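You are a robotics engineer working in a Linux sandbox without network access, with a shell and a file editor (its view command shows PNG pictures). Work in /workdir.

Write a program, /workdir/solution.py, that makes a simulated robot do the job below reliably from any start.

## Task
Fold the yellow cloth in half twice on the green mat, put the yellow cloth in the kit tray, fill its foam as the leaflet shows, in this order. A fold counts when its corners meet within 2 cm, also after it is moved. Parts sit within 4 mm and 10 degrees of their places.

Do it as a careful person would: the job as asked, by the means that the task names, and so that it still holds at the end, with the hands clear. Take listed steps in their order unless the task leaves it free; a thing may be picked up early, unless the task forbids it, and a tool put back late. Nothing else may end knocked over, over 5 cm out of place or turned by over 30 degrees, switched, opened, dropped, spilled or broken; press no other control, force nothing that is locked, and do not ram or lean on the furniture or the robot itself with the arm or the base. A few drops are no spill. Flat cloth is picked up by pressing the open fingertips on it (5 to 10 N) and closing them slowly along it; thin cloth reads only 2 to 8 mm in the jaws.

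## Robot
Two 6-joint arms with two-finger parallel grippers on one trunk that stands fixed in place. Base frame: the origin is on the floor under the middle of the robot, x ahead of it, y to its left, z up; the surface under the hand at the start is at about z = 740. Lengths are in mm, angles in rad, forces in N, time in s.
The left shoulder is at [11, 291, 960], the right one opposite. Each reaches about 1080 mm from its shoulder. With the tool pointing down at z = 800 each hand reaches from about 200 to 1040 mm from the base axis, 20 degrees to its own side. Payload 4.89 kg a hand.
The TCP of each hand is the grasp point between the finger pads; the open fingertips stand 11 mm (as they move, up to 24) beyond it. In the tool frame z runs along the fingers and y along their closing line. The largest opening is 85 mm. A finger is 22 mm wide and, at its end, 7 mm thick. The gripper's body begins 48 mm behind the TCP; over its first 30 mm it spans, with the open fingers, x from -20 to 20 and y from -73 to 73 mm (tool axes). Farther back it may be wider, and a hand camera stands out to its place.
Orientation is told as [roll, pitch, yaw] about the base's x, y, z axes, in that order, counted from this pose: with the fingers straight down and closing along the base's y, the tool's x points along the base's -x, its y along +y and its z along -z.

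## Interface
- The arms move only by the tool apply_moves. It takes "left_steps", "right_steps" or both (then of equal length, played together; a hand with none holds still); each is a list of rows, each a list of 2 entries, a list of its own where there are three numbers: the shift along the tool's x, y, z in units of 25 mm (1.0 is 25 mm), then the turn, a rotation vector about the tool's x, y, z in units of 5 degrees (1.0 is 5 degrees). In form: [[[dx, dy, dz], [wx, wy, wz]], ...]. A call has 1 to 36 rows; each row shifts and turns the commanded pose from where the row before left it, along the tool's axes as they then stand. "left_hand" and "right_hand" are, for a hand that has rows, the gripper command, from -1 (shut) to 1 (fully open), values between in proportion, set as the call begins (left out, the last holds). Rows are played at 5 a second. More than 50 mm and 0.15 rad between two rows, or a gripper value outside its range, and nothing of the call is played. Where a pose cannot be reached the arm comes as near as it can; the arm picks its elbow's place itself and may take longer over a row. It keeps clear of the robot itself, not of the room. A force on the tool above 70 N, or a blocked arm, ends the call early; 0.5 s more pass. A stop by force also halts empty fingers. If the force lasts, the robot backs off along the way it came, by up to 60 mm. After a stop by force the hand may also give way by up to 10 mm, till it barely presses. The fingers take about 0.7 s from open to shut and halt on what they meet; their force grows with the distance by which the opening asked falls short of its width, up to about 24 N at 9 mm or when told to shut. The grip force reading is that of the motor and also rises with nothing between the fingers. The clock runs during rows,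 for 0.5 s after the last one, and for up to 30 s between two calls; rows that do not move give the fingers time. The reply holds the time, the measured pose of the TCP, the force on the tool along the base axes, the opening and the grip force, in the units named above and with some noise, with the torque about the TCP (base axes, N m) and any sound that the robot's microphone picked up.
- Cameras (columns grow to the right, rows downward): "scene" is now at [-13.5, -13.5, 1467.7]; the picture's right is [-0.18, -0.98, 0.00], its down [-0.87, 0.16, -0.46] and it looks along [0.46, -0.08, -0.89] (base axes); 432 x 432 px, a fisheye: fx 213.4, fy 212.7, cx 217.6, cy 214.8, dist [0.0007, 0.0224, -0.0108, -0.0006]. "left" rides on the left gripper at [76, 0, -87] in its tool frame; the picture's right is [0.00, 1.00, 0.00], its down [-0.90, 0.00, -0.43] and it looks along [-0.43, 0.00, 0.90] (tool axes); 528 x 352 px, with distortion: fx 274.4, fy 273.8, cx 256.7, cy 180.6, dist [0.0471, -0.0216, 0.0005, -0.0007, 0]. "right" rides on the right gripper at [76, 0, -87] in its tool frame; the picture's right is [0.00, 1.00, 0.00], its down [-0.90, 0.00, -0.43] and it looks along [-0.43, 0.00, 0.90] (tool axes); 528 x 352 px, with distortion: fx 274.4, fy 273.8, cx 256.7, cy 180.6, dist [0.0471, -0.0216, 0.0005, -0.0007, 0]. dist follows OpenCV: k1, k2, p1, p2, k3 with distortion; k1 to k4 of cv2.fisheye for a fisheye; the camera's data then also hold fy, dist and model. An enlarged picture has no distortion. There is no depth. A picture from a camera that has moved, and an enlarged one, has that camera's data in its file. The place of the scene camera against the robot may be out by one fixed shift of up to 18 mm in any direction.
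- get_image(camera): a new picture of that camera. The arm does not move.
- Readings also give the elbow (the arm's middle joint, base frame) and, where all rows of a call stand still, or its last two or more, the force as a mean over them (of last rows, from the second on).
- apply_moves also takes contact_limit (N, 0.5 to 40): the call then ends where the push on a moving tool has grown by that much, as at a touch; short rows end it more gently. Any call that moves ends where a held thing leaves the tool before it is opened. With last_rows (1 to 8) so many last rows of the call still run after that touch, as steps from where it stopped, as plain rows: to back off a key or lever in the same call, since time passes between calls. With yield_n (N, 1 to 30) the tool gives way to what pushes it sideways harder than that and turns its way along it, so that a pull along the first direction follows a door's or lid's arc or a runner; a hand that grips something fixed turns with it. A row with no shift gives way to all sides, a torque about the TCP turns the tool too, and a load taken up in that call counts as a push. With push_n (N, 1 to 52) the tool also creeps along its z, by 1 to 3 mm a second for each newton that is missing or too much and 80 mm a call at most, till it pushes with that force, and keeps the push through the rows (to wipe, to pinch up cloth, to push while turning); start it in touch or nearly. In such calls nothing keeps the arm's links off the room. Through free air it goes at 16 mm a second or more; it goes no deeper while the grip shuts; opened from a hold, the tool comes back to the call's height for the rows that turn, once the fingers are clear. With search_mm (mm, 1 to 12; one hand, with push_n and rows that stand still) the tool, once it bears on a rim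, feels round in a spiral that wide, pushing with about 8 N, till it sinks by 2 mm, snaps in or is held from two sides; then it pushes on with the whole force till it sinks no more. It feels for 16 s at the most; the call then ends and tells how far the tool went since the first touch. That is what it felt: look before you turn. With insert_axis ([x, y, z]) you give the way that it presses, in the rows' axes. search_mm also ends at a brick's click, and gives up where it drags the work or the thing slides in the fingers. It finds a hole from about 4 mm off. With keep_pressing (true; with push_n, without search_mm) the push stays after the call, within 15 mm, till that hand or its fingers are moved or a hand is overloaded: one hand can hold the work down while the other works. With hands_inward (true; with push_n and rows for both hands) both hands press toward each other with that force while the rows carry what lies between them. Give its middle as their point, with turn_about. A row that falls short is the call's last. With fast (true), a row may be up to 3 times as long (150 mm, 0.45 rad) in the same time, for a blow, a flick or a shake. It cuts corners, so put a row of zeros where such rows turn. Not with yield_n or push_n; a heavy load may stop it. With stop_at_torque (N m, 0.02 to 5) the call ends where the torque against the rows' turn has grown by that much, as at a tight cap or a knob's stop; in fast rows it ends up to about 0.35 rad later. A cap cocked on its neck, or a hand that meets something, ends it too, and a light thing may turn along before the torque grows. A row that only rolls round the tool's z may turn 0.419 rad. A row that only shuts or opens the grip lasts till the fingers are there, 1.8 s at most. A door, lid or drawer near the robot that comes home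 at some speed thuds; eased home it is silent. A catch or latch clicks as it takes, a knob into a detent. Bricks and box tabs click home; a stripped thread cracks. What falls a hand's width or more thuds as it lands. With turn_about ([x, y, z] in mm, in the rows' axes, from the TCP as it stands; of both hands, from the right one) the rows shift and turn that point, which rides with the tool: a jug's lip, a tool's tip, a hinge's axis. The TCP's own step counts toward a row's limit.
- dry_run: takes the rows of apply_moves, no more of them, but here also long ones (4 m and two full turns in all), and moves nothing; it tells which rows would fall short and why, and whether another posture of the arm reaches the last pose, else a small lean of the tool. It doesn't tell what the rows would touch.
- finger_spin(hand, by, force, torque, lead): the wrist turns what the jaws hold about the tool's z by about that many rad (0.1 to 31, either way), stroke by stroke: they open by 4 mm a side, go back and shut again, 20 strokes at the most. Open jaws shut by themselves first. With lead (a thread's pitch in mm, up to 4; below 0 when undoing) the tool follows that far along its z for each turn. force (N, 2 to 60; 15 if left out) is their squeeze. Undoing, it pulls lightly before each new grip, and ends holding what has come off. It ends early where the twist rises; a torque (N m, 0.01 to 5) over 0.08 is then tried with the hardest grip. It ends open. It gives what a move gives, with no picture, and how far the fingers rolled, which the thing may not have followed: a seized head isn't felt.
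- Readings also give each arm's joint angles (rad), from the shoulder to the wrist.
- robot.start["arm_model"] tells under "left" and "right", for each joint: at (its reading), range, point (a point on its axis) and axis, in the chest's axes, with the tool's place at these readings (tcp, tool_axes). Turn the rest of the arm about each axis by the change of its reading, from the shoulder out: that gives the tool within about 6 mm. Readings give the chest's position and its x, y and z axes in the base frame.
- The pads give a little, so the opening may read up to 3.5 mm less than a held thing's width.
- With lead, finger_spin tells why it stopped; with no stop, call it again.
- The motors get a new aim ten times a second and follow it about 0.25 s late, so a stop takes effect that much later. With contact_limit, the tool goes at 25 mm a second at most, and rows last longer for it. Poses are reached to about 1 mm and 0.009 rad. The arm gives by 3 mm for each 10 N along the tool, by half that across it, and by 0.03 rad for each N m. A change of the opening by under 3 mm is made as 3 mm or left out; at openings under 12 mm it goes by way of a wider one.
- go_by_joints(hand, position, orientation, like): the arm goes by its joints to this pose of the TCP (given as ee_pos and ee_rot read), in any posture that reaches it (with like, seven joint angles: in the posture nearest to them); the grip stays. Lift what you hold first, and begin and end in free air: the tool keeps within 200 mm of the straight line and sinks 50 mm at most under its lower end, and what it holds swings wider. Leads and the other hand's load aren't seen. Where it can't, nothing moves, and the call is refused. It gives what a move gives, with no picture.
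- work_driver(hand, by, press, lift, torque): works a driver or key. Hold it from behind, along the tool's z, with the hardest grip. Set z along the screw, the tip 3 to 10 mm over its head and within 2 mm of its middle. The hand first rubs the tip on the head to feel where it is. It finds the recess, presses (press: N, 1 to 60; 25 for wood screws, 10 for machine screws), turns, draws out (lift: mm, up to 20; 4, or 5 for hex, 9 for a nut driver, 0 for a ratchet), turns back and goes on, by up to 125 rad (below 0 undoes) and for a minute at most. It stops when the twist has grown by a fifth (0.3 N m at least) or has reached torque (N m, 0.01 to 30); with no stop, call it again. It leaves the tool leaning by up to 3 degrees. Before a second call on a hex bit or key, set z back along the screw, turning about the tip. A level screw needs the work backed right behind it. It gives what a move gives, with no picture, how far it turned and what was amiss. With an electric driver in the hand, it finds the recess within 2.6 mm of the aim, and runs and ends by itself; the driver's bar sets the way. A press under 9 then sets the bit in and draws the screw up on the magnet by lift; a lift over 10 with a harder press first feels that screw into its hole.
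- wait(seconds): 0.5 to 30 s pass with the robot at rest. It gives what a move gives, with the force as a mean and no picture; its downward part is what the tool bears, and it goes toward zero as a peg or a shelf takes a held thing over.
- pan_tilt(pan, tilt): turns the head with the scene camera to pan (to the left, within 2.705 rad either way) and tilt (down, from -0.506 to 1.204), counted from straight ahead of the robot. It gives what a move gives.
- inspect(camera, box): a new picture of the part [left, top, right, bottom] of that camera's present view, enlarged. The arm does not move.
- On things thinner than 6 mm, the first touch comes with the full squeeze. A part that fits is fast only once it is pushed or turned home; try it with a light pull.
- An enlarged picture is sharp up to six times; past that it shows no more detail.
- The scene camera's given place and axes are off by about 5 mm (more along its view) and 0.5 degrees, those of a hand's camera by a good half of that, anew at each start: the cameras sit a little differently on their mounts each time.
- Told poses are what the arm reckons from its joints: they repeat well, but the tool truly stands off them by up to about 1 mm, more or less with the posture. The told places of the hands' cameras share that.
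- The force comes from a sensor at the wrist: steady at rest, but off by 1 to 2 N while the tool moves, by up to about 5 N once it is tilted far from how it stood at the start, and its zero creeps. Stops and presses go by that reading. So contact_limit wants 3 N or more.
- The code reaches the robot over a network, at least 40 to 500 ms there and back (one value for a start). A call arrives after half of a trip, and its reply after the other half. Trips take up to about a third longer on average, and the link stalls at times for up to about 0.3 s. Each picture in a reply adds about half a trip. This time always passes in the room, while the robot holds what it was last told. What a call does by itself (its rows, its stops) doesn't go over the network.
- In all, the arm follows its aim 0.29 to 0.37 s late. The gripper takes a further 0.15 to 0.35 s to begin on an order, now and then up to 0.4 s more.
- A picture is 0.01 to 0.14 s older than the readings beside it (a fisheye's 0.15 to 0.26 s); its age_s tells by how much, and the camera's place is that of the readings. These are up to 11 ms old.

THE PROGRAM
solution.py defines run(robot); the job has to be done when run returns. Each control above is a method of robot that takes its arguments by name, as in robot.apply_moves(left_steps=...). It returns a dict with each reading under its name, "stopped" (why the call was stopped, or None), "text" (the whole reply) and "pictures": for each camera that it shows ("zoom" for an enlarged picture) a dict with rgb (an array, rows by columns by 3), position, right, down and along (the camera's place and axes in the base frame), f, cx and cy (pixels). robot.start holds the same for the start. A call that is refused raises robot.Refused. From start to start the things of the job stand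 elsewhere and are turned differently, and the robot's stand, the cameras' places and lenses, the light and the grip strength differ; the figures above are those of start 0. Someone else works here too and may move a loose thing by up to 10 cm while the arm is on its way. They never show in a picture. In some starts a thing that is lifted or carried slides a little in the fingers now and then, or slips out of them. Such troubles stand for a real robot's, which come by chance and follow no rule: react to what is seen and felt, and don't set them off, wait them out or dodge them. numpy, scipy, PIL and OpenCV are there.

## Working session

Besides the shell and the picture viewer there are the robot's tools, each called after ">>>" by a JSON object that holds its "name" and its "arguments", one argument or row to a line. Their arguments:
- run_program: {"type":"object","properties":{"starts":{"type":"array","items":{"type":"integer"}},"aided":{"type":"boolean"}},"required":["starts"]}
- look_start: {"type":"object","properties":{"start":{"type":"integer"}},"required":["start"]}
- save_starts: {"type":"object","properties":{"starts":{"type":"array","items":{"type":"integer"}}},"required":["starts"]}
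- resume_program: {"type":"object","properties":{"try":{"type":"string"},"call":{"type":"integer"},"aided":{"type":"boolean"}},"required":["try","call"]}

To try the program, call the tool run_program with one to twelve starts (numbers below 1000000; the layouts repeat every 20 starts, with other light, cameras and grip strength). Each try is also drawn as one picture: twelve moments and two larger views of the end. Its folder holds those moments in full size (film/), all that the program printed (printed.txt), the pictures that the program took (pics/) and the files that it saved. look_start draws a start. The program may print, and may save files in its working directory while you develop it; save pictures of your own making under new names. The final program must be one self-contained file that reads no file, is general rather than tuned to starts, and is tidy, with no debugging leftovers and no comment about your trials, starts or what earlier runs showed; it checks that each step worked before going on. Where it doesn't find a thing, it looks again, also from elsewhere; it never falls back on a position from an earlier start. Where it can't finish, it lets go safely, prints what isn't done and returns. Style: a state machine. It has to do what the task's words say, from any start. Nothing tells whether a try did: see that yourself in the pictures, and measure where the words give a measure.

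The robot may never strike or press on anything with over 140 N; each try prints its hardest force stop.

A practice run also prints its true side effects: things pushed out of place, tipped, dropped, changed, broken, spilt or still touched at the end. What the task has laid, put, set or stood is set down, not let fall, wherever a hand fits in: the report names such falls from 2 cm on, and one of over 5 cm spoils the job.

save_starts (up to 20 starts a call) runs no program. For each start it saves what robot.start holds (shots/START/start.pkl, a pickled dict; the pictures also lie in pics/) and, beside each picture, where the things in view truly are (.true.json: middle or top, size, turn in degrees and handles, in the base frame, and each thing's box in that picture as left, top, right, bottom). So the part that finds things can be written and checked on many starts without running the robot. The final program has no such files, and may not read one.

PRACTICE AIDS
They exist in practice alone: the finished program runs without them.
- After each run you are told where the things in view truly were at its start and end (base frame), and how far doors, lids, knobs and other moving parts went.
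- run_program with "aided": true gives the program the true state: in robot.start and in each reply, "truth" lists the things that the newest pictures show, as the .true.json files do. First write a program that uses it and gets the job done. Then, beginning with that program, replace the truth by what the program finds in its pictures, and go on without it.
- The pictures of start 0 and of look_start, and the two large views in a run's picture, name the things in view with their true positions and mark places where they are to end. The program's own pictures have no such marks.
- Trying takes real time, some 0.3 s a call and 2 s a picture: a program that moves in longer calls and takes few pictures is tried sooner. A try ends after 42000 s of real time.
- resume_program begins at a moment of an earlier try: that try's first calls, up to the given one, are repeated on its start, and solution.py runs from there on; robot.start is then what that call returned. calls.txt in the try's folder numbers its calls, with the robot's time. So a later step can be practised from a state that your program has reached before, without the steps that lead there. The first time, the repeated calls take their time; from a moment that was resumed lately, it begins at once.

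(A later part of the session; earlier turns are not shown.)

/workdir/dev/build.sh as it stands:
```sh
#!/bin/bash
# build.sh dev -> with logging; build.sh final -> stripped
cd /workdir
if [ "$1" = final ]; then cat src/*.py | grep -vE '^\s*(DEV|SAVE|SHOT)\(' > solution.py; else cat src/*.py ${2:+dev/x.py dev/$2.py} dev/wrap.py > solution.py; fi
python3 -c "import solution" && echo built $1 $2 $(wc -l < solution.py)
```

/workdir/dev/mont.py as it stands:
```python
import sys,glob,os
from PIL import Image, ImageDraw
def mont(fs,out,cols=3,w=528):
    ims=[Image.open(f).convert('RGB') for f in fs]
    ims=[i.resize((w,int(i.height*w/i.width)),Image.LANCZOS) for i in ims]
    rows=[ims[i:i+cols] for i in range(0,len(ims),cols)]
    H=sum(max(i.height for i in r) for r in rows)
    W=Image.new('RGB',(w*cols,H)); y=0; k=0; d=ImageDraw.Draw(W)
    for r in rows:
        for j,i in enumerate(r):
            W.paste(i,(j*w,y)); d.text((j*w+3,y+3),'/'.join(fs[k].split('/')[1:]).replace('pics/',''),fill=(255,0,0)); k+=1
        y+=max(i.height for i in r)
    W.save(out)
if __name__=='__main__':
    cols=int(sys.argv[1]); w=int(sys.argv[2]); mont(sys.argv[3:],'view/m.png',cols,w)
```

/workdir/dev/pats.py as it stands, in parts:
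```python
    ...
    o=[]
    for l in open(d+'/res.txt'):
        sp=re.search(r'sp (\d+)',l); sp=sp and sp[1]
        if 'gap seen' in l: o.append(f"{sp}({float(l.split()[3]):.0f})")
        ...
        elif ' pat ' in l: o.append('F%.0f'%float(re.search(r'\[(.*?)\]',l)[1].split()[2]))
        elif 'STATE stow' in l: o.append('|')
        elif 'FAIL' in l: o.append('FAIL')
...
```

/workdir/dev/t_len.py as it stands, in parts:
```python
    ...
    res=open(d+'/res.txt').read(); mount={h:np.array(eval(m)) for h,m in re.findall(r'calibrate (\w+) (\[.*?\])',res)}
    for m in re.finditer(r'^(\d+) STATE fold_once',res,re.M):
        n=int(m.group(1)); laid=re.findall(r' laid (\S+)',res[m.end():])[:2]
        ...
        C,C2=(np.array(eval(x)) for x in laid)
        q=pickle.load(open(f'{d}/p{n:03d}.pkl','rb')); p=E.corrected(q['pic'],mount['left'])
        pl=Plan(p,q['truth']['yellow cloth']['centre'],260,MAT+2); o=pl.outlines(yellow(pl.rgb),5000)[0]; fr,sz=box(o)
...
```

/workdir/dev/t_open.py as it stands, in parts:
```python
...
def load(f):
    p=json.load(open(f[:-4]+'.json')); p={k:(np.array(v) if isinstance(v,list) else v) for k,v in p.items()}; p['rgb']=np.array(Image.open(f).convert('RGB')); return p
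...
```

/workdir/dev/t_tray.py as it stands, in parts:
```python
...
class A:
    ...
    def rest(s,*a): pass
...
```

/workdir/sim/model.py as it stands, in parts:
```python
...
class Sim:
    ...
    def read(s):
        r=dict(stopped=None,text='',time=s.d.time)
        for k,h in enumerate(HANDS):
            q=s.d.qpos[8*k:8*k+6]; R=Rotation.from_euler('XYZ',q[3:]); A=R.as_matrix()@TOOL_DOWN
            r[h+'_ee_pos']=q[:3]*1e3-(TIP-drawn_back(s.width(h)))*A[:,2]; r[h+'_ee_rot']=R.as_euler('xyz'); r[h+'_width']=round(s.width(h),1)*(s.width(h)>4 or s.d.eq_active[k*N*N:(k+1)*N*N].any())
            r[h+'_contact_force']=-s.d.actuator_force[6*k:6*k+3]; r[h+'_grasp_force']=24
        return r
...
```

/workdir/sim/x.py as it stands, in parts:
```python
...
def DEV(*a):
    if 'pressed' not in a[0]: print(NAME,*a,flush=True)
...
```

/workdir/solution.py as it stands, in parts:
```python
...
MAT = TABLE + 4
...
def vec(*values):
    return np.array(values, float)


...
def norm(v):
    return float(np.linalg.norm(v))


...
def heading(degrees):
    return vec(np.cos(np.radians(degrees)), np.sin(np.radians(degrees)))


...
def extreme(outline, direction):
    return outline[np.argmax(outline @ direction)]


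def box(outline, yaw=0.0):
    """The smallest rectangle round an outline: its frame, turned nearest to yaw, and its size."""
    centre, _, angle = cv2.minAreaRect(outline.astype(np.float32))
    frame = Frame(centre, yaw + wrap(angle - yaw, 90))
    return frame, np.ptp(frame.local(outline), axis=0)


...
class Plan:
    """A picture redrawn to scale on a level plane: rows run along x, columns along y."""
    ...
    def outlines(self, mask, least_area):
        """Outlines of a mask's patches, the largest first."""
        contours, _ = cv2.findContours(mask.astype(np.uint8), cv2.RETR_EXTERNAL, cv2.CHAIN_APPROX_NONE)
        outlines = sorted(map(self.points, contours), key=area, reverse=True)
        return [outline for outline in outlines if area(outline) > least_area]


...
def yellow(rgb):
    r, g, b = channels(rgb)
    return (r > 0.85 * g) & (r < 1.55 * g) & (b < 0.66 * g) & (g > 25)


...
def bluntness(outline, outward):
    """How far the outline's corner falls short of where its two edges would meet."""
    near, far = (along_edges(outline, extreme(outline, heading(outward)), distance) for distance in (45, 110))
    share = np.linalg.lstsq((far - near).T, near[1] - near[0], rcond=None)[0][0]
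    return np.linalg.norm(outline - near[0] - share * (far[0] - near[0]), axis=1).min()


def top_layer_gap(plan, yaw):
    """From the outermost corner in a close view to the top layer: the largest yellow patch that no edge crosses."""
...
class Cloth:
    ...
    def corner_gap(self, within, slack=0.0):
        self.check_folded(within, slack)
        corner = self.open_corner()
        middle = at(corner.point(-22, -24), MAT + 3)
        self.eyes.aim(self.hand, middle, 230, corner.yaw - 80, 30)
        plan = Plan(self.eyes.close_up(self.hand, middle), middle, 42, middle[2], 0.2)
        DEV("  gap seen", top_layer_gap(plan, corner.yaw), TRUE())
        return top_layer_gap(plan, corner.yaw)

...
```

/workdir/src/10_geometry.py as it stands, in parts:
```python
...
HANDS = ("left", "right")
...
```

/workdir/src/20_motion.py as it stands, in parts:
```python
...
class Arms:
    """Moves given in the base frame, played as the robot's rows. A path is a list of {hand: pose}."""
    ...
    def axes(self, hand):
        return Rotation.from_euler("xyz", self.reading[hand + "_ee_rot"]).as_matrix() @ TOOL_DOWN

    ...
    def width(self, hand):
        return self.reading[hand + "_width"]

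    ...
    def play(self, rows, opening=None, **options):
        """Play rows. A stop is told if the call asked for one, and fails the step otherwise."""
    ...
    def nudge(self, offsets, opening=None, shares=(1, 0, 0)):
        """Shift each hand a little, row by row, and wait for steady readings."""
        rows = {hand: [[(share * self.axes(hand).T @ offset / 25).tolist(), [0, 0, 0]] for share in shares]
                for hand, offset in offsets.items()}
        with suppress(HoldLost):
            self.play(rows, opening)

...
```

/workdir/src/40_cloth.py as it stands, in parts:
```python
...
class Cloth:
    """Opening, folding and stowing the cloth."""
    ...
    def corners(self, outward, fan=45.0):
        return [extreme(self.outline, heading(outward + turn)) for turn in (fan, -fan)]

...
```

```bash
cd /workdir && cat > dev/t_step.py <<'EOF'
import sys,glob,os,pickle,numpy as np
sys.path[:0]=['/workdir','/workdir/dev']
import solution; from solution import *
solution.DEV=lambda *a:None
F='data/steps.pkl'; D=pickle.load(open(F,'rb')) if os.path.exists(F) else {}
for g in sys.argv[1:]:
  for d in sorted(glob.glob(f'runs/{g}*')):
    fs=sorted(glob.glob(d+'/p[0-9]*.pkl'),key=lambda f:int(os.path.basename(f)[1:-4]))
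    if any(k.startswith(d+'/') for k in D): continue
    for f in fs:
        q=pickle.load(open(f,'rb')); p=q['pic']
        if 'check_folded' not in q['where'] and 'corner_gap' not in q['where'] : continue
        if 'dist' not in p or not 280<p['position'][2]-MAT<320: continue
        t=q['truth']['yellow cloth']; pl=Plan(p,vec(*t['centre'][:2]),260,MAT+4); o=pl.outlines(yellow(pl.rgb),5000)
        if o: D[f]=(o[0],np.array(t['own_corners']))
pickle.dump(D,open(F,'wb'))
R=[]
for f,(o,C) in D.items():
    fr,sz=box(o)
    if any(sz>(173,169)) or any(sz<139): continue
    sp=max(norm(a-b) for a in C for b in C); r=[]
    for lo,hi in ((20,70),(12,75)):
        A,B=(extreme(o,heading(fr.yaw+t)) for t in (lo,hi))
        r+=[norm(A-B),max(-cv2.pointPolygonTest(np.float32(o),tuple(map(float,A+s*(B-A))),True) for s in np.linspace(0,1,11))]
    R.append((f[5:-4],sp,*r,sz))
print(len(R))
for f,sp,l,dp,l2,dp2,sz in sorted(R,key=lambda r:-r[1]):
    if sp>21 or (dp2>3 and l2>15): print(f,round(sp),'|',round(l),round(dp,1),'|',round(l2),round(dp2,1),sz.round())
EOF
python3 dev/t_step.py 158 176 178 179 182 | head -120
```

```text
0
```

```bash
cd /workdir && ls runs/182_start54 | head -20 | tr '\n' ' '; ls runs/182_start54/*.pkl | wc -l; python3 -c "
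import pickle
q=pickle.load(open('runs/182_start54/p177.pkl','rb')); print(q['where'],q['pic']['position'],q['pic'].keys())"
```

```text
calls.txt film film.png log.txt o045_look.png o067_look.png o080_look.png o092_look.png o147_look.png o151_gap.png o162_look.png o166_gap.png o177_look.png o181_gap.png o187_look.png o212_look.png o216_gap.png o227_look.png o231_gap.png o255_look.png 69
['look', 'look', 'picture'] [ 584.8  134.4 1044.1] dict_keys(['position', 'right', 'down', 'along', 'f', 'cx', 'cy', 'fy', 'dist', 'model', 'age_s', 'rgb'])
```

```bash
cd /workdir && sed -i "s/if 'check_folded' not in q\['where'\] and 'corner_gap' not in q\['where'\] : continue/if q['where']!=['look','look','picture']: continue/" dev/t_step.py && python3 dev/t_step.py 158 176 178 179 182 | head -120
```

```text
260
182_start69/p143 47 | 29 6.2 | 55 2.8 [160. 166.]
179_start69/p364 41 | 25 4.5 | 30 3.5 [165. 158.]
179_start69/p416 35 | 4 0.2 | 4 0.2 [166. 157.]
179_start69/p376 35 | 4 0.0 | 4 0.0 [165. 156.]
179_start69/p386 35 | 4 0.2 | 4 0.2 [164. 156.]
182_start51/p157 34 | 30 4.5 | 34 4.0 [162. 154.]
179_start69/p428 33 | 2 0.4 | 2 0.4 [166. 159.]
182_start54/p227 33 | 35 6.4 | 35 6.4 [156. 160.]
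182_start54/p212 31 | 33 6.9 | 33 6.9 [157. 159.]
182_start51/p172 30 | 25 0.8 | 25 0.8 [161. 156.]
182_start51/p182 30 | 23 1.1 | 23 1.1 [161. 156.]
182_start54/p177 29 | 28 3.3 | 28 3.3 [154. 157.]
182_start54/p187 29 | 30 2.6 | 30 2.6 [154. 157.]
158_start44/p175 28 | 33 4.4 | 33 4.4 [160. 154.]
158_start48/p401 28 | 3 0.0 | 21 0.4 [155. 156.]
158_start48/p412 28 | 3 0.0 | 20 0.4 [155. 155.]
158_start48/p422 28 | 3 0.0 | 20 0.4 [155. 156.]
158_start48/p463 28 | 4 0.0 | 4 0.0 [153. 155.]
158_start48/p452 27 | 4 0.2 | 6 0.1 [152. 154.]
158_start48/p600 27 | 5 0.1 | 5 0.1 [153. 154.]
158_start48/p611 27 | 4 0.0 | 4 0.0 [153. 154.]
182_start54/p162 26 | 25 3.4 | 25 3.4 [154. 160.]
182_start66/p155 26 | 34 4.9 | 34 4.9 [162. 154.]
158_start44/p224 24 | 5 0.1 | 28 1.6 [157. 158.]
158_start44/p235 24 | 5 0.1 | 27 1.6 [157. 158.]
158_start44/p373 24 | 5 0.1 | 10 0.3 [156. 158.]
158_start44/p384 24 | 5 0.1 | 25 1.6 [157. 157.]
158_start44/p186 24 | 28 3.3 | 28 3.3 [160. 154.]
158_start44/p196 24 | 29 3.5 | 29 3.5 [161. 154.]
179_start29/p196 24 | 17 0.0 | 25 0.0 [152. 149.]
158_start51/p215 22 | 25 3.3 | 27 2.4 [155. 152.]
158_start51/p226 21 | 25 2.6 | 29 2.5 [155. 152.]
158_start51/p364 21 | 3 0.0 | 30 2.5 [155. 152.]
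182_start91/p155 21 | 1 0.0 | 29 3.1 [157. 153.]
179_start29/p184 21 | 21 0.0 | 25 0.0 [150. 152.]
178_start69/p029 21 | 21 0.4 | 21 0.4 [162. 164.]
158_start51/p375 20 | 26 3.1 | 26 3.1 [155. 151.]
182_start54/p147 19 | 17 4.0 | 17 4.0 [155. 156.]
179_start70/p144 17 | 17 3.2 | 17 3.2 [155. 151.]
```

```bash
cd /workdir && sed -i 's/    if sp>21 or (dp2>3 and l2>15):/    if sp<=21 and (l>17 or (dp>1.5 and l>11)):/' dev/t_step.py && python3 dev/t_step.py 152 153 | head -70
```

```text
376
152_start4/p463 21 | 29 1.6 | 29 1.6 [159. 154.]
158_start51/p375 20 | 26 3.1 | 26 3.1 [155. 151.]
178_start69/p053 20 | 19 0.0 | 22 0.0 [162. 165.]
153_start9/p149 20 | 18 0.0 | 24 0.0 [158. 153.]
153_start7/p161 20 | 30 2.5 | 33 2.8 [163. 156.]
182_start54/p461 19 | 17 3.4 | 20 2.8 [153. 152.]
152_start10/p155 19 | 22 1.4 | 22 1.4 [157. 154.]
179_start68/p217 19 | 26 0.4 | 31 0.0 [156. 152.]
176_start39/p213 19 | 25 2.8 | 29 2.0 [160. 155.]
182_start54/p147 19 | 17 4.0 | 17 4.0 [155. 156.]
182_start51/p210 19 | 26 0.4 | 31 0.0 [159. 151.]
152_start4/p474 19 | 27 1.7 | 31 1.1 [159. 154.]
152_start4/p484 19 | 26 1.4 | 30 1.0 [159. 154.]
176_start23/p226 18 | 24 2.7 | 27 2.5 [158. 155.]
179_start76/p148 18 | 27 3.0 | 27 3.0 [162. 158.]
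182_start68/p249 18 | 22 1.0 | 26 0.4 [155. 153.]
179_start70/p144 17 | 17 3.2 | 17 3.2 [155. 151.]
176_start26/p202 17 | 22 2.7 | 29 1.0 [158. 156.]
158_start51/p177 17 | 26 1.7 | 29 1.2 [160. 156.]
158_start51/p187 17 | 28 1.4 | 28 1.4 [160. 155.]
176_start39/p275 16 | 22 1.2 | 26 0.6 [163. 157.]
182_start48/p145 16 | 22 1.3 | 26 1.2 [160. 154.]
179_start66/p203 16 | 23 2.0 | 23 2.0 [157. 155.]
158_start51/p166 16 | 25 2.3 | 25 2.3 [159. 155.]
176_start31/p153 16 | 25 0.7 | 25 0.7 [157. 154.]
153_start9/p199 16 | 18 0.0 | 21 0.0 [157. 156.]
153_start9/p348 16 | 18 0.0 | 21 0.0 [157. 155.]
152_start5/p155 16 | 22 0.0 | 25 0.0 [160. 155.]
152_start5/p165 16 | 22 0.0 | 22 0.0 [160. 155.]
158_start54/p210 16 | 23 0.3 | 23 0.3 [153. 150.]
158_start54/p220 16 | 21 0.7 | 28 0.0 [153. 150.]
158_start45/p144 16 | 22 0.8 | 25 0.6 [152. 150.]
153_start18/p174 16 | 23 0.8 | 26 0.0 [156. 154.]
153_start18/p184 16 | 22 1.3 | 28 0.0 [156. 154.]
153_start3/p189 15 | 24 2.6 | 26 1.7 [159. 154.]
153_start3/p199 15 | 22 2.0 | 25 1.6 [160. 153.]
158_start57/p185 15 | 21 0.7 | 21 0.7 [156. 154.]
176_start24/p304 15 | 20 1.4 | 23 1.0 [153. 155.]
152_start10/p167 14 | 21 0.0 | 27 0.0 [160. 154.]
152_start10/p177 14 | 21 0.0 | 24 0.0 [159. 155.]
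153_start1/p168 14 | 22 2.0 | 25 2.1 [156. 152.]
153_start6/p162 14 | 25 2.0 | 28 1.5 [156. 156.]
158_start50/p146 14 | 18 0.1 | 25 0.0 [160. 158.]
176_start23/p277 14 | 24 0.7 | 24 0.7 [154. 154.]
153_start2/p152 14 | 17 1.0 | 21 0.7 [157. 153.]
176_start39/p225 14 | 23 0.4 | 23 0.4 [159. 156.]
176_start39/p235 14 | 21 1.3 | 24 0.5 [160. 156.]
179_start68/p241 14 | 25 0.0 | 31 0.0 [155. 155.]
179_start68/p251 14 | 28 0.0 | 28 0.0 [156. 155.]
182_start66/p210 14 | 19 1.0 | 22 0.6 [159. 156.]
179_start76/p200 13 | 18 1.0 | 25 0.3 [155. 154.]
153_start6/p174 13 | 25 1.0 | 25 1.0 [158. 155.]
153_start6/p184 13 | 23 1.6 | 23 1.6 [158. 155.]
179_start65/p141 13 | 19 0.0 | 19 0.0 [156. 152.]
182_start66/p170 13 | 21 0.8 | 24 0.4 [160. 156.]
182_start66/p180 13 | 21 1.0 | 21 1.0 [160. 155.]
158_start50/p157 13 | 20 0.0 | 20 0.0 [160. 157.]
158_start50/p167 13 | 19 0.3 | 24 0.0 [160. 157.]
179_start70/p197 13 | 21 2.5 | 23 1.5 [159. 156.]
158_start59/p160 13 | 20 1.4 | 20 1.4 [156. 156.]
158_start59/p170 13 | 21 1.0 | 21 1.0 [156. 156.]
176_start37/p187 13 | 18 0.7 | 21 0.6 [154. 156.]
153_start7/p173 12 | 21 0.0 | 24 0.0 [167. 157.]
153_start7/p183 12 | 22 0.0 | 22 0.0 [167. 157.]
158_start40/p473 12 | 19 0.7 | 19 0.7 [154. 153.]
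179_start68/p229 12 | 22 0.0 | 22 0.0 [156. 154.]
182_start51/p225 12 | 20 0.0 | 20 0.0 [156. 152.]
153_start1/p180 12 | 20 1.3 | 24 0.7 [157. 152.]
179_start76/p160 12 | 23 0.0 | 23 0.0 [161. 159.]
```

```bash
cd /workdir && cat > dev/t_step2.py <<'EOF'
import sys,glob,os,pickle,numpy as np
sys.path[:0]=['/workdir','/workdir/dev']
import solution; from solution import *
solution.DEV=lambda *a:None
F='data/steps2.pkl'; D=pickle.load(open(F,'rb')) if os.path.exists(F) else {}
for g in sys.argv[1:]:
  for d in sorted(glob.glob(f'runs/{g}*')):
    fs=sorted(glob.glob(d+'/p[0-9]*.pkl'),key=lambda f:int(os.path.basename(f)[1:-4]))
    if any(k.startswith(d+'/') for k in D): continue
    for f in fs:
        q=pickle.load(open(f,'rb')); p=q['pic']
        if 'close_up' not in q['where'] or 'dist' in p: continue
        c=p['position']+p['along']*(MAT+3-p['position'][2])/p['along'][2]
        h,w=p['rgb'].shape[:2]; ray=p['along']+p['right']*(w/2-p['cx'])/p['f']+p['down']*(h/2-p['cy'])/p['f']; c=p['position']+ray*(MAT+3-p['position'][2])/ray[2]
        t=q['truth']['yellow cloth']; pl=Plan(p,c,42,MAT+3,0.2); o=pl.outlines(yellow(pl.rgb)&pl.seen,400)
        if o: D[f]=(o[0],np.array(t['own_corners']),top_layer_gap(pl,0))
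pickle.dump(D,open(F,'wb'))
R=[]
for f,(o,C,g) in D.items():
    sp=max(norm((a-b)[:2]) for a in C for b in C); r=[]
    A,B=(extreme(o,heading(t)) for t in (20,70))
    r+=[norm(A-B),max(-cv2.pointPolygonTest(np.float32(o),tuple(map(float,A+s*(B-A))),True) for s in np.linspace(0,1,11))]
    R.append((f[5:-4],sp,g,*r))
print(len(R))
for f,sp,g,l,dp in sorted(R,key=lambda r:-r[4]):
    if (sp>20 and g<18) or (dp>2.8 and l>15): print(f,round(sp),'seen',round(g),'|',round(l),round(dp,1))
EOF
python3 dev/t_step2.py 152 153 158 176 178 179 182 | head -90
```

```text
300
182_start54/p216 31 seen 14 | 34 7.3
182_start54/p231 33 seen 8 | 34 6.8
182_start69/p147 45 seen 30 | 26 6.6
179_start69/p368 41 seen 27 | 24 6.2
182_start54/p166 26 seen 20 | 27 5.2
182_start54/p181 29 seen 10 | 30 4.6
182_start54/p465 18 seen 17 | 22 4.6
153_start9/p191 14 seen 16 | 20 4.6
182_start54/p151 18 seen 22 | 16 4.5
179_start69/p432 33 seen 19 | 20 4.3
153_start9/p341 12 seen 14 | 18 4.3
179_start69/p420 35 seen 28 | 21 4.1
179_start70/p148 17 seen 16 | 19 4.0
153_start9/p352 12 seen 13 | 18 3.9
153_start9/p203 12 seen 14 | 18 3.9
176_start39/p217 19 seen 12 | 21 3.6
178_start69/p057 20 seen 7 | 12 3.5
182_start48/p149 15 seen 17 | 20 3.4
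179_start69/p380 35 seen 35 | 20 3.4
182_start54/p480 11 seen 9 | 15 3.3
158_start45/p148 15 seen 15 | 20 3.3
179_start29/p149 11 seen 5 | 24 3.1
182_start51/p176 30 seen 8 | 25 2.6
179_start29/p188 21 seen 10 | 21 2.1
178_start69/p069 28 seen 3 | 10 1.5
153_start19/p177 36 seen 2 | 22 1.0
158_start44/p190 23 seen 14 | 5 0.8
152_start4/p467 20 seen 17 | 3 0.6
179_start29/p200 24 seen 3 | 24 0.4
158_start44/p228 24 seen 17 | 3 0.1
158_start44/p388 24 seen 17 | 2 0.1
158_start44/p377 24 seen 18 | 2 0.0
158_start44/p239 24 seen 17 | 2 0.0
158_start51/p230 21 seen 17 | 1 0.0
158_start51/p379 20 seen 16 | 1 0.0
158_start51/p368 21 seen 17 | 1 0.0
158_start51/p219 21 seen 17 | 1 0.0
```

```bash
cd /workdir && cat > dev/t_tuck.py <<'EOF'
# per fold attempt: bluntness per corner (NL,NR,FR,FL), true shortfalls, gaps on the mat and in the tray
import sys,glob,os,re,pickle,numpy as np
sys.path[:0]=['/workdir','/workdir/dev']
import solution; from solution import *
solution.DEV=lambda *a:None
R=[]
for g in sys.argv[1:]:
  for d in sorted(glob.glob(f'runs/{g}*')):
    L=open(d+'/res.txt').read().split('\n')
    for i,l in enumerate(L):
        if 'STATE fold_once' not in l: continue
        n=int(l.split()[0]); q=pickle.load(open(f'{d}/p{n:03d}.pkl','rb')); t=q['truth']['yellow cloth']; C=np.array(t['own_corners'])
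        pl=Plan(q['pic'],vec(*t['centre'][:2]),260,MAT+2); o=pl.outlines(yellow(pl.rgb),5000)[0]; fr,_=box(o)
        ts=(135,225,315,45); b=[bluntness(o,fr.yaw+k) for k in ts]; idx=[int(np.argmax(C[:,:2]@heading(fr.yaw+k))) for k in ts]
        inside=[cv2.pointPolygonTest(np.float32(o),tuple(map(float,C[j,:2])),True) for j in idx]
        mat=[];tray=[];cur=mat;end=''
        for m in L[i+1:]:
            if 'FAIL' in m: end='FAIL';break
            if 'STATE stow' in m: cur=tray
            if 'gap seen' in m: cur.append(int(re.search(r'sp (\d+)',m)[1]))
        R.append((d[5:].replace('start',''),n,np.round(b).astype(int),np.round(inside).astype(int),(C[idx,2]-745).astype(int),mat,tray,end))
for r in sorted(R,key=lambda r:-r[2][2]): print(*r)
EOF
python3 dev/t_tuck.py 158 176 179 182
```

```text
179_72 95 [ 3  4 10  4] [-5  1  3 -1] [-4  0 13  0] [14, 9] [12, 11] 
158_59 101 [8 7 9 6] [-5  3  4  1] [-4 -2  0  0] [14, 13] [15, 15] 
179_70 90 [7 3 9 8] [-6  0 -4 -4] [-4  0  0  0] [17, 9] [13, 7] 
158_50 93 [7 9 8 9] [-2 -1  1  5] [-4 -4  0 10] [14, 13] [13, 13] 
176_38 106 [3 6 8 3] [-9 -2  5 -5] [ 0 -1  4 12] [8, 6] [9, 7] 
158_40 381 [7 7 7 5] [-2 -1 -3 -4] [-4 -4  0  0] [15] [12, 12] 
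158_48 349 [4 3 6 9] [-4  8  1  5] [-3 14  0 10] [28, 28] [27, 28, 27, 27] 
176_23 170 [ 4 12  6  3] [ 1  9 -4 -4] [ 0 -4  0  0] [18, 5] [14, 10] 
176_26 152 [10  9  6  6] [ 0  1 -4 -5] [-4 -4  4  0] [17, 9] [11, 8] 
176_39 157 [7 7 6 5] [ 1  2 -4  3] [ 0 -3  0 19] [19, 14] [11, 16] 
179_29 81 [6 4 6 4] [-5 -7  5 -1] [-2 -4 16  0] [17, 15] [21, 24] 
182_62 182 [4 5 6 2] [-2 -1  1  3] [0 0 0 0] [10, 5] [14, 13] 
176_28 82 [2 5 5 3] [ 2  0 -2 -2] [ 3 -4  0  0] [10, 9] [10, 12] 
179_62 198 [2 5 5 1] [ 1 -1  0  4] [1 0 0 0] [8, 10] [12, 11] 
179_66 148 [2 8 5 3] [-2 -3  0 -1] [-2 -4  2  0] [16, 9] [17, 9] 
179_68 478 [2 5 5 4] [ 5 -7 -6 -1] [10 -2  0  0] [9, 10] [14, 12] 
179_73 159 [ 2 10  5  6] [0 0 2 1] [ 0 -4  3  0] [12, 8] [8, 7] 
158_55 166 [4 6 4 0] [-2  1 -1 -4] [0 0 1 0] [6] [10] FAIL
179_22 182 [5 8 4 2] [-3  6 -5 -6] [0 0 0 0] [14, 8] [9, 8] 
182_54 409 [6 7 4 8] [-6 -6 -2 -3] [-4 -4  0  0] [19, 14] [12, 11] 
182_68 196 [4 1 4 4] [ 1 -7 -4  0] [ 0 -4  3  0] [18, 11] [10, 7] 
158_45 89 [2 2 3 6] [-7  0 -1 -8] [-3  0 12  0] [16, 11] [13, 12] 
176_27 153 [ 9 10  3  8] [-1 -1 -2 -1] [-4 -4  0  9] [16, 12] [14, 14] 
176_34 90 [7 5 3 7] [-8  1  0 -5] [-4  0  0  0] [12, 8] [11, 10] 
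179_68 166 [6 5 3 5] [-2 -5 -2  0] [-4  0 10  0] [19, 12, 14] [] FAIL
179_76 91 [2 3 3 6] [-2  7  2  3] [-4  0  2 12] [18, 12] [13, 10] 
182_96 162 [5 9 3 4] [-6  2 -1 -4] [-3  0  0  0] [15, 7] [11, 10] 
158_44 113 [ 2 10  2  6] [-3  6  3  0] [-3 -4  6  0] [28, 24] [24, 24, 24, 24] 
158_53 81 [2 6 2 5] [-3  4 -6 -8] [0 0 0 0] [11] [11, 11] 
158_54 158 [5 5 2 4] [-5 -3 -1 -3] [-2  0  2  0] [16] [17, 19, 19, 19] 
176_20 102 [2 8 2 6] [-9  1 -2 -7] [-4 -4  0  0] [17, 6] [12, 7] 
176_24 200 [1 5 2 7] [ 5  1 -1  0] [ 2 -1  3  0] [11, 8] [15, 11] 
179_65 90 [4 2 2 6] [-7  1  4 -3] [-4  0 10  0] [13, 4] [10, 8] 
182_69 90 [3 6 2 3] [-2  0  4 -1] [-4  0 12  0] [47] [] FAIL
182_69 256 [4 2 2 4] [ 3 -1 -1  0] [11  0  0  0] [9, 10] [10, 10] 
158_41 114 [ 7 10  1  6] [-4  4  1 -2] [-4  0  0  0] [17, 16] [16, 12, 12] 
158_51 113 [ 4 12  1  5] [-5  4  3 -2] [-1 -4  3  0] [16, 17] [22, 21, 21, 20] 
158_57 94 [ 5 10  1  4] [-4 -2 -2 -4] [-3 -3  0  0] [11] [15, 15] 
176_31 103 [2 1 1 2] [ 0  5 -2 -4] [0 0 1 0] [16, 9] [13, 8] 
176_37 83 [3 9 1 5] [-4 -1  0 -3] [-2 -4  3  0] [10, 6] [13, 10] 
179_69 314 [ 5  5  1 13] [-3  1  0  9] [-4  0  0  0] [41, 35] [35, 33] 
182_44 152 [2 4 1 5] [-1 -1  1  0] [0 0 5 1] [21, 9] [18, 15, 15, 15] 
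182_48 93 [3 6 1 8] [-5  3  1  0] [-4  0  0  0] [16, 13] [8, 8] 
182_54 92 [4 5 1 6] [-4 -2  4 -3] [-1  0 18  1] [19, 26, 29] [31, 33] FAIL
182_65 88 [3 5 1 5] [-7  1  1 -3] [-4  0  1  0] [10, 7] [11, 10] 
182_66 101 [4 7 1 3] [-2 -2  1  0] [-4 -4  6  2] [26, 13] [14, 9] 
182_91 103 [3 7 1 1] [-1  4 -3 -4] [ 0 -4  1  3] [21, 8] [13, 9] 
182_97 95 [3 9 1 4] [-7 -1 -4 -8] [-3 -4  3  0] [12, 7] [11, 8] 
176_21 104 [3 8 0 4] [-2  6 -5 -8] [0 0 7 0] [9, 4] [10, 9] 
179_75 91 [ 2 10  0  2] [ 0 -2 -4 -3] [-1  0  0  0] [11, 6] [10, 7] 
182_51 103 [1 6 0 1] [-1  4  4 -2] [0 0 5 0] [34, 30] [19, 12] 
```

```bash
cd /workdir && cat > dev/cs.py <<'EOF'
# corners relative to corner 0 after each move: cs.py run_startN from to
import sys,re,numpy as np
n=0
for l in open(f'runs/{sys.argv[1]}/log.txt'):
    m=re.match(r'(\d+) t=\S+ r=\S+ (\S+)',l)
    if m: n,w=int(m[1]),m[2]
    elif l.startswith('     C ') and int(sys.argv[2])<=n<=int(sys.argv[3]):
        c=np.array(eval(l.split()[1])); print(n,w[-30:],c[0].tolist(),(c[1:]-c[0]).tolist(),l.split()[-1])
EOF
python3 dev/cs.py 182_start51 116 146 | awk 'NR<6 || NR>8' ; python3 dev/cs.py 182_start51 197 206; for d in runs/{176,179,182}_*; do echo -n "${d:5:3}_${d: -2} "; grep -E " (met|hangs|laid) " $d/res.txt | awk '$NF<100{printf "%s:%s ", substr($2,1,1), $NF}'; echo; done | column -c 200
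```

```text
116 fold_once>fold_once [703, 352, 785] [[-30, -282, 2], [-22, -288, 1], [4, -4, -1]] 289
117 fold_once>hang_and_lay>nudge [679, 354, 786] [[-32, -280, 3], [-17, -288, 1], [3, -4, 0]] 289
118 ld_once>fold_once>hang_and_lay [818, 258, 758] [[-13, -280, 2], [9, -288, 6], [4, -1, 4]] 288
119 ld_once>fold_once>hang_and_lay [819, 258, 758] [[-10, -280, 2], [12, -288, 6], [5, -2, 4]] 288
120 ld_once>fold_once>hang_and_lay [713, 259, 745] [[-5, -286, 9], [-4, -287, 13], [0, -2, 2]] 287
124 fold_twice>gape>nudge [713, 259, 745] [[-5, -286, 9], [-4, -287, 13], [-1, -2, 2]] 287
125 fold_twice>gape>nudge [713, 259, 745] [[-5, -286, 9], [-4, -287, 13], [-1, -2, 2]] 287
126 fold_twice>fold_twice [713, 259, 745] [[0, -44, 3], [-10, -64, 16], [-1, -2, 2]] 67
127 fold_twice>fold_twice [713, 259, 745] [[-2, -39, 4], [-14, -58, 16], [-1, -2, 2]] 62
128 fold_twice>gape>nudge [713, 259, 745] [[-3, -38, 5], [-15, -55, 17], [-1, -2, 2]] 59
129 fold_twice>gape>nudge [713, 259, 745] [[-3, -38, 4], [-15, -55, 17], [-1, -2, 2]] 59
130 fold_twice>gape>nudge [713, 259, 745] [[-4, -31, 4], [-15, -52, 17], [-1, -2, 2]] 57
131 fold_twice>fold_twice>shut [713, 259, 745] [[-4, -31, 4], [-16, -50, 16], [-1, -2, 2]] 55
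132 fold_twice>shut>tighten [713, 259, 745] [[-4, -31, 4], [-16, -50, 16], [-1, -2, 2]] 55
133 fold_twice>shut>tighten [713, 259, 745] [[-4, -31, 4], [-16, -50, 16], [-1, -2, 2]] 55
134 fold_twice>square_up [713, 259, 745] [[-5, -31, 4], [-17, -48, 15], [-2, -1, 2]] 53
135 fold_twice>square_up [713, 260, 745] [[-5, -33, 4], [-16, -49, 15], [-2, -2, 2]] 54
136 fold_twice>square_up>shut [713, 260, 745] [[-6, -33, 4], [-16, -50, 15], [-2, -2, 2]] 55
137 fold_twice>square_up>regrip [713, 260, 745] [[-6, -33, 4], [-16, -49, 15], [-2, -2, 2]] 54
138 fold_twice>square_up>regrip [713, 260, 745] [[-6, -33, 4], [-16, -49, 15], [-2, -2, 2]] 54
139 square_up>regrip>shut [712, 260, 745] [[-5, -32, 4], [-16, -49, 15], [-1, -2, 2]] 54
140 regrip>shut>tighten [711, 260, 745] [[-5, -31, 4], [-15, -48, 15], [-1, -1, 2]] 52
141 regrip>shut>tighten [711, 260, 745] [[-5, -31, 3], [-15, -48, 15], [-1, -1, 2]] 52
142 fold_twice>square_up [691, 260, 785] [[21, -20, 10], [5, -53, 12], [2, -1, 0]] 55
143 square_up>hang_and_lay>nudge [710, 261, 786] [[20, -18, 12], [5, -35, 7], [2, -2, 1]] 36
144 d_twice>square_up>hang_and_lay [824, 263, 758] [[15, -17, 13], [6, -35, 9], [2, -1, 2]] 37
145 d_twice>square_up>hang_and_lay [817, 263, 758] [[16, -17, 12], [7, -35, 9], [2, 0, 1]] 37
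146 d_twice>square_up>hang_and_lay [709, 261, 745] [[-1, -23, 4], [-7, -33, 3], [0, 0, 2]] 34
197 lift_folded>scoop>shut [709, 261, 745] [[1, -11, 1], [-9, -27, 3], [-2, 2, 1]] 30
198 stow>stow>lift_folded [709, 261, 745] [[1, -11, 1], [-9, -28, 3], [-2, 2, 1]] 31
200 stow>stow [791, -133, 793] [[22, -6, 10], [12, -8, 7], [2, 2, 3]] 25
201 stow>stow [794, -132, 793] [[22, -6, 10], [12, -8, 7], [2, 2, 3]] 25
202 stow>stow [690, -124, 745] [[8, -13, 5], [6, -4, 1], [-1, 3, 1]] 19
203 stow>stow [691, -125, 745] [[7, -13, 5], [6, -3, 1], [-2, 3, 1]] 19
204 stow>stow [691, -125, 745] [[7, -13, 5], [6, -3, 1], [-2, 3, 1]] 19
205 look>aim>travel [691, -125, 745] [[7, -13, 5], [6, -3, 1], [-2, 3, 1]] 19
206 look>look>aim [691, -125, 745] [[7, -13, 5], [6, -3, 1], [-2, 3, 1]] 19bash: column: command not found
```

```bash
cd /workdir && for d in runs/{176,179,182}_*; do echo -n "${d:5:3}_${d: -2} "; grep -E " (met|hangs|laid) " $d/res.txt | awk '$NF<100{printf "%s%s ", substr($2,1,1), $NF}'; echo -n "; "; done; echo; python3 dev/cs.py 182_start69 125 130; grep -A3 -E "^14[23] " runs/182_start51/log.txt | cut -c1-160
```

```text
176_20 m45 h19 l14 h21 ; 176_21 m10 h18 l7 h28 ; 176_23 m51 h25 l17 h15 ; 176_24 m74 h25 l9 h31 ; 176_26 m57 h29 l20 h25 ; 176_27 m42 h19 l16 h28 ; 176_28 m26 h21 l12 h24 ; 176_31 m55 h26 l17 h26 ; 176_34 m31 h24 l11 h27 ; 176_37 m35 h17 l11 h23 ; 176_38 m32 h18 l8 h20 ; 176_39 m26 h19 l14 h21 ; 179_22 m9 h20 l10 h27 ; 179_29 m34 h20 l21 h37 ; 179_62 m38 h17 l8 h20 ; 179_65 m31 h17 l13 h24 ; 179_66 m71 h21 l18 h19 ; 179_68 m65 h37 l18 h22 m8 h23 l10 h34 ; 179_69 m43 h41 l40 h39 ; 179_70 m56 h22 l17 h28 ; 179_72 m24 h23 l18 h27 ; 179_73 m21 h16 l10 h21 ; 179_75 m61 h29 l11 h27 ; 179_76 m22 h18 l18 h22 ; 182_44 m70 h38 l20 h26 ; 182_48 m42 h20 l15 h21 ; 182_51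 m55 h37 l34 h25 ; 182_54 m17 h24 l21 m42 h23 l21 h20 ; 182_62 m7 h20 l7 h26 ; 182_65 m18 h13 l7 h24 ; 182_66 m71 h21 l25 h18 ; 182_68 m22 h23 l14 h26 ; 182_69 m61 h41 l48 m11 h38 l9 h36 ; 182_91 m56 h24 l16 h20 ; 182_96 m18 h20 l14 h29 ; 182_97 m60 h22 l12 h19 ; 
125 square_up>regrip>shut [660, 266, 745] [[4, -36, 7], [-20, -57, 9], [-14, 5, 0]] 63
126 fold_twice>square_up [651, 260, 785] [[9, -25, 2], [-6, -35, 11], [-7, 12, 19]] 48
127 square_up>hang_and_lay>nudge [668, 259, 787] [[14, -23, 4], [0, -25, 4], [-10, 12, 18]] 45
128 d_twice>square_up>hang_and_lay [768, 260, 757] [[14, -20, 8], [3, -23, 6], [-9, 12, 22]] 42
129 d_twice>square_up>hang_and_lay [776, 260, 757] [[14, -20, 9], [3, -23, 7], [-9, 12, 22]] 41
130 d_twice>square_up>hang_and_lay [662, 264, 745] [[2, -27, 16], [-3, -24, 9], [-20, 12, 0]] 48
142 t=295.2 r=644 fold_twice>square_up  {left_steps: 11, right_steps: 11}
     l [686.4, 249.5, 940.6] [ 10.1 -11.7 -92.2] F[0.1, -1.2, 0.8] w4.0 g19.7
     r [686.2, 135.8, 942.7] [-9.7  0.  89.7] F[-1.1, 0.2, -0.4] w2.5 g20.0
     C [[691,260,785],[712,240,795],[696,207,797],[693,259,785]] top 935 sp 55
143 t=299.1 r=661 square_up>hang_and_lay>nudge  {left_steps: 15, right_steps: 15}
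     l [686.4, 249.9, 940.7] [  9.8 -11.7 -92.1] F[0.2, -1.1, 0.5] w4.0 g20.1
     r [685.8, 135.9, 942.3] [-9.7  0.  89.7] F[-0.8, -0.1, 0.7] w2.5 g19.4
     C [[710,261,786],[730,243,798],[715,226,793],[712,259,787]] top 934 sp 36
```

```bash
cd /workdir && cat > dev/n2.py <<'EOF'
def rel():
    c=SPY.corners(); return (c[1:]-c[0]).astype(int).tolist()
def run(robot):
    a=Arms(robot); a.reading=robot.wait(seconds=0.5); robot.get_image(camera='scene'); DEV('start',rel())
    S=Cloth.SWING
    P={'y':lambda:a.nudge(dict.fromkeys(HANDS,vec(0,20,0)),shares=S),
       'z':lambda:a.nudge(dict.fromkeys(HANDS,vec(0,0,20)),shares=(1,-2,2,-2,2,-2,1,0,0,0,0)),
       'x':lambda:a.nudge(dict.fromkeys(HANDS,vec(24,0,0)),shares=(1,0,-2)+(2,0,-2)*5+(1,0,0,0,0,0)),
       'X':lambda:a.nudge(dict.fromkeys(HANDS,vec(48,0,0)),shares=(1,-1,-1,1)*3+(0,0,0,0,0)),
       }
    for k in ORDER:
        P[k](); a.rest(HANDS,5); DEV(k,rel(),[a.width(h) for h in HANDS])
ORDER='yzxX'
EOF
bash dev/build.sh dev n2
```

```text
built dev n2 1747
```

>>> {"name": "resume_program", "arguments": {
  "try": "182_start51",
  "call": 143,
  "aided": true
}}

```text
start 51: the program ran to its end; ended at 326 s after 10 calls; force stops 0; side effects: microfibre is still touched; picture: runs/183_start51/film.png
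truly, at the start (base frame, mm): yellow cloth middle [712.0, 268.0, 760.0], its own corners [[697.0, 321.0, 745.0], [642.0, 253.0, 745.0], [825.0, 234.0, 745.0], [802.0, 373.0, 745.0]], 31% lying open; green mat top [725.0, 180.0, 744.0], turned 90.0 degrees; kit tray top [630.0, -190.0, 744.0], turned -90.0 degrees; blue spray bottle middle [753.0, -392.0, 789.0], turned 173.0 degrees; red primer bottle middle [735.0, -325.0, 774.0], turned 180.0 degrees; green wax tube middle [492.0, -222.0, 780.0], turned -61.0 degrees; pocket squeegee middle [559.0, -345.0, 789.0], turned -90.0 degrees; felt block middle [501.0, -461.0, 770.0], turned -5.0 degrees; kit tray middle [680.0, -190.0, 755.0], turned -90.0 degrees
truly, at the end (base frame, mm): yellow cloth middle [694.0, 190.0, 855.0], its own corners [[691.0, 261.0, 785.0], [707.0, 244.0, 793.0], [695.0, 235.0, 790.0], [692.0, 260.0, 785.0]], 8% lying open; green mat top [725.0, 180.0, 744.0], turned 90.0 degrees; kit tray middle [680.0, -190.0, 755.0], turned -90.0 degrees
```

>>> {"name": "resume_program", "arguments": {
  "try": "182_start69",
  "call": 127,
  "aided": true
}}

```text
start 69: the program ran to its end; ended at 274 s after 10 calls; force stops 0; side effects: microfibre is still touched; picture: runs/184_start69/film.png
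truly, at the start (base frame, mm): yellow cloth middle [674.0, 271.0, 758.0], its own corners [[657.0, 314.0, 748.0], [591.0, 285.0, 745.0], [753.0, 163.0, 745.0], [802.0, 311.0, 745.0]], 33% lying open; green mat top [675.0, 180.0, 744.0], turned 90.0 degrees; kit tray top [580.0, -190.0, 744.0], turned -90.0 degrees; blue spray bottle middle [605.0, -358.0, 789.0], turned -51.0 degrees; red primer bottle middle [350.0, -285.0, 774.0], turned 3.0 degrees; green wax tube middle [674.0, -349.0, 780.0], turned 54.0 degrees; pocket squeegee middle [509.0, -345.0, 789.0], turned -90.0 degrees; felt block middle [663.0, -451.0, 770.0], turned -61.0 degrees; cleaning kit leaflet middle [897.0, -355.0, 873.0], turned -91.0 degrees; kit tray middle [630.0, -190.0, 755.0], turned -90.0 degrees
truly, at the end (base frame, mm): yellow cloth middle [642.0, 188.0, 859.0], its own corners [[639.0, 258.0, 784.0], [650.0, 237.0, 786.0], [640.0, 238.0, 787.0], [633.0, 271.0, 804.0]], 8% lying open; green mat top [675.0, 180.0, 744.0], turned 90.0 degrees; kit tray top [580.0, -190.0, 744.0], turned -90.0 degrees; red primer bottle middle [350.0, -285.0, 774.0], turned 3.0 degrees; kit tray middle [630.0, -190.0, 755.0], turned -90.0 degrees
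```

```bash
cd /workdir; cat runs/18[34]_*/res.txt; python3 dev/mont.py 3 500 runs/182_start51/o103_look.png runs/182_start69/o090_look.png runs/182_start54/o092_look.png runs/182_start62/o182_look.png runs/182_start91/o103_look.png runs/179_start29/o081_look.png
```

```text
2 start [[18, -19, 8], [7, -36, 7], [1, -1, 1]]
4 y [[18, -18, 9], [6, -35, 7], [2, -1, 1]] [4.0, 2.5]
6 z [[17, -18, 8], [6, -35, 6], [2, -1, 0]] [4.0, 2.5]
8 x [[15, -18, 8], [5, -27, 5], [2, -2, 0]] [4.0, 2.5]
10 X [[16, -18, 8], [5, -27, 5], [2, -2, 0]] [4.0, 2.5]
2 start [[12, -23, 2], [1, -24, 5], [-7, 12, 21]]
4 y [[11, -23, 2], [1, -24, 4], [-7, 12, 20]] [4.1, 1.9]
6 z [[11, -23, 2], [1, -24, 4], [-7, 12, 20]] [4.1, 1.9]
8 x [[13, -20, 3], [1, -20, 3], [-8, 13, 20]] [4.1, 2.2]
10 X [[11, -21, 2], [1, -20, 3], [-7, 13, 20]] [4.1, 2.2]
```

View /workdir/view/m.png

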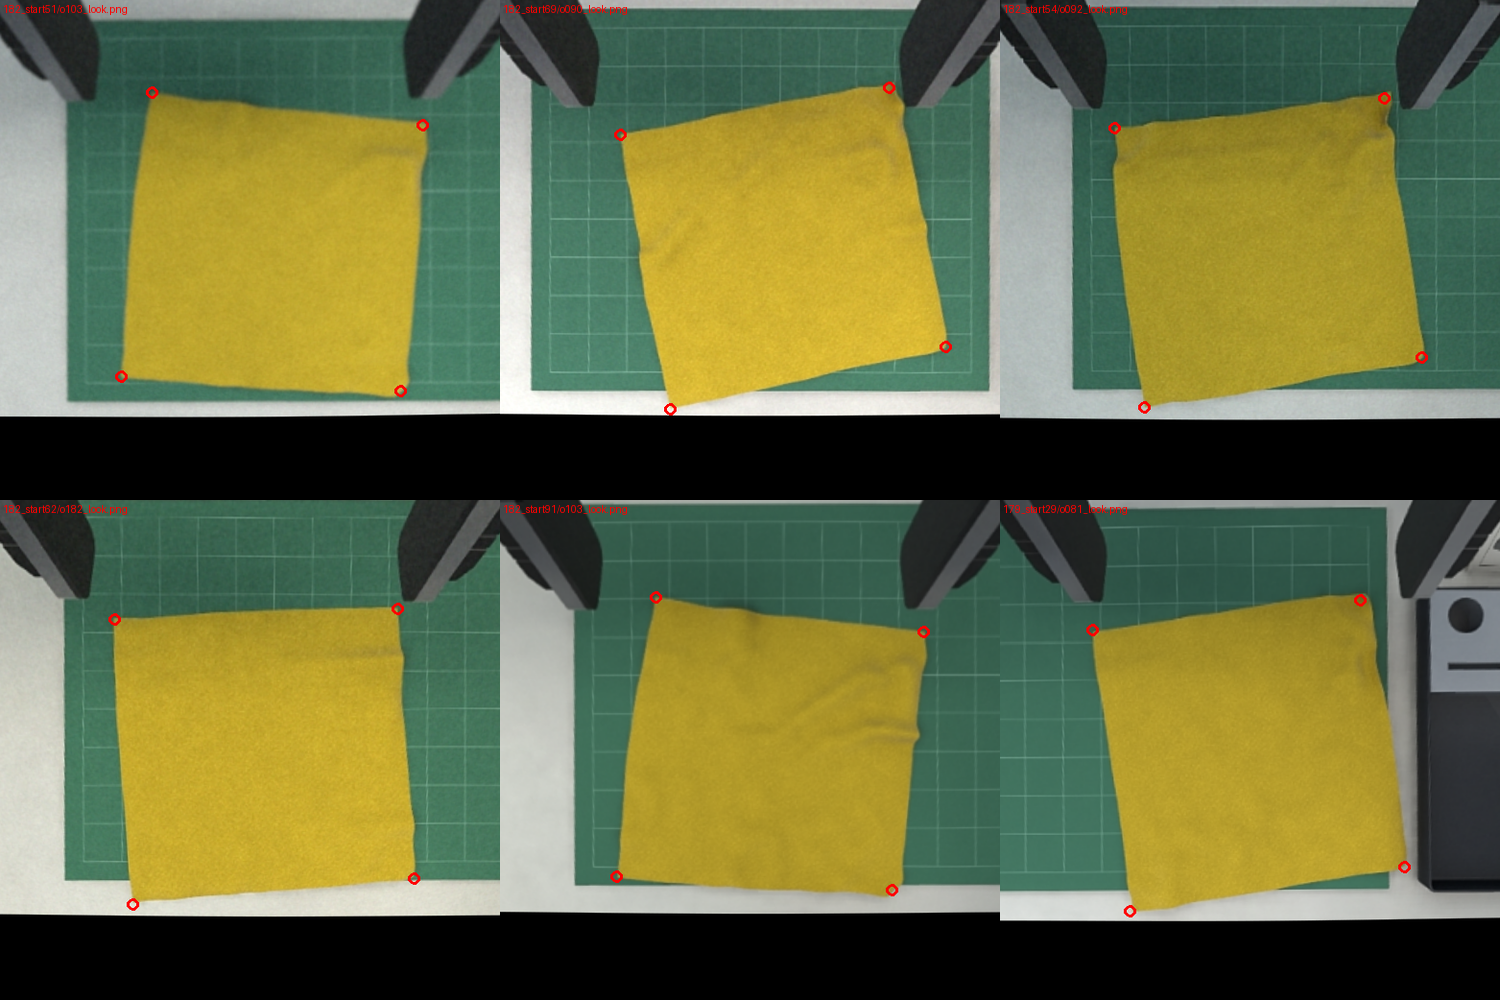

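```bash
cd /workdir && python3 - <<'EOF'
p='dev/n2.py'; s=open(p).read()
s=s.replace("       }\n","       'f':lambda:a.play({h:[[(k*a.axes(h).T@vec(32,0,0)/25).tolist(),[0,0,0]] for k in (1,0,-2)+(2,0,-2)*4+(1,0,0,0,0,0)] for h in HANDS},fast=True),\n       'F':lambda:a.play({h:[[(k*a.axes(h).T@vec(42,0,0)/25).tolist(),[0,0,0]] for k in (1,0,-2)+(2,0,-2)*4+(1,0,0,0,0,0)] for h in HANDS},fast=True),\n       }\n").replace("'yzxX'","'xxfF'")
open(p,'w').write(s)
EOF
bash dev/build.sh dev n2
```

```text
built dev n2 1749
```

>>> {"name": "resume_program", "arguments": {
  "try": "182_start51",
  "call": 143,
  "aided": true
}}

```text
start 51: the program ran to its end; ended at 330 s after 10 calls; force stops 0; side effects: microfibre is still touched; picture: runs/185_start51/film.png
truly, at the start (base frame, mm): yellow cloth middle [712.0, 268.0, 760.0], its own corners [[697.0, 321.0, 745.0], [642.0, 253.0, 745.0], [825.0, 234.0, 745.0], [802.0, 373.0, 745.0]], 31% lying open; green mat top [725.0, 180.0, 744.0], turned 90.0 degrees; kit tray top [630.0, -190.0, 744.0], turned -90.0 degrees; blue spray bottle middle [753.0, -392.0, 789.0], turned 173.0 degrees; red primer bottle middle [735.0, -325.0, 774.0], turned 180.0 degrees; green wax tube middle [492.0, -222.0, 780.0], turned -61.0 degrees; pocket squeegee middle [559.0, -345.0, 789.0], turned -90.0 degrees; felt block middle [501.0, -461.0, 770.0], turned -5.0 degrees; kit tray middle [680.0, -190.0, 755.0], turned -90.0 degrees
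truly, at the end (base frame, mm): yellow cloth middle [690.0, 190.0, 855.0], its own corners [[682.0, 263.0, 785.0], [698.0, 245.0, 793.0], [689.0, 242.0, 789.0], [684.0, 261.0, 785.0]], 7% lying open; kit tray middle [680.0, -190.0, 755.0], turned -90.0 degrees
```

>>> {"name": "resume_program", "arguments": {
  "try": "182_start69",
  "call": 127,
  "aided": true
}}

```text
start 69: the program ran to its end; ended at 279 s after 10 calls; force stops 0; side effects: microfibre is still touched; picture: runs/186_start69/film.png
truly, at the start (base frame, mm): yellow cloth middle [674.0, 271.0, 758.0], its own corners [[657.0, 314.0, 748.0], [591.0, 285.0, 745.0], [753.0, 163.0, 745.0], [802.0, 311.0, 745.0]], 33% lying open; green mat top [675.0, 180.0, 744.0], turned 90.0 degrees; kit tray top [580.0, -190.0, 744.0], turned -90.0 degrees; blue spray bottle middle [605.0, -358.0, 789.0], turned -51.0 degrees; red primer bottle middle [350.0, -285.0, 774.0], turned 3.0 degrees; green wax tube middle [674.0, -349.0, 780.0], turned 54.0 degrees; pocket squeegee middle [509.0, -345.0, 789.0], turned -90.0 degrees; felt block middle [663.0, -451.0, 770.0], turned -61.0 degrees; cleaning kit leaflet middle [897.0, -355.0, 873.0], turned -91.0 degrees; kit tray middle [630.0, -190.0, 755.0], turned -90.0 degrees
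truly, at the end (base frame, mm): yellow cloth middle [647.0, 188.0, 859.0], its own corners [[654.0, 257.0, 785.0], [671.0, 237.0, 788.0], [655.0, 239.0, 787.0], [647.0, 271.0, 804.0]], 10% lying open; green mat top [675.0, 180.0, 744.0], turned 90.0 degrees; kit tray top [580.0, -190.0, 744.0], turned -90.0 degrees; red primer bottle middle [350.0, -285.0, 774.0], turned 3.0 degrees; kit tray middle [630.0, -190.0, 755.0], turned -90.0 degrees
```

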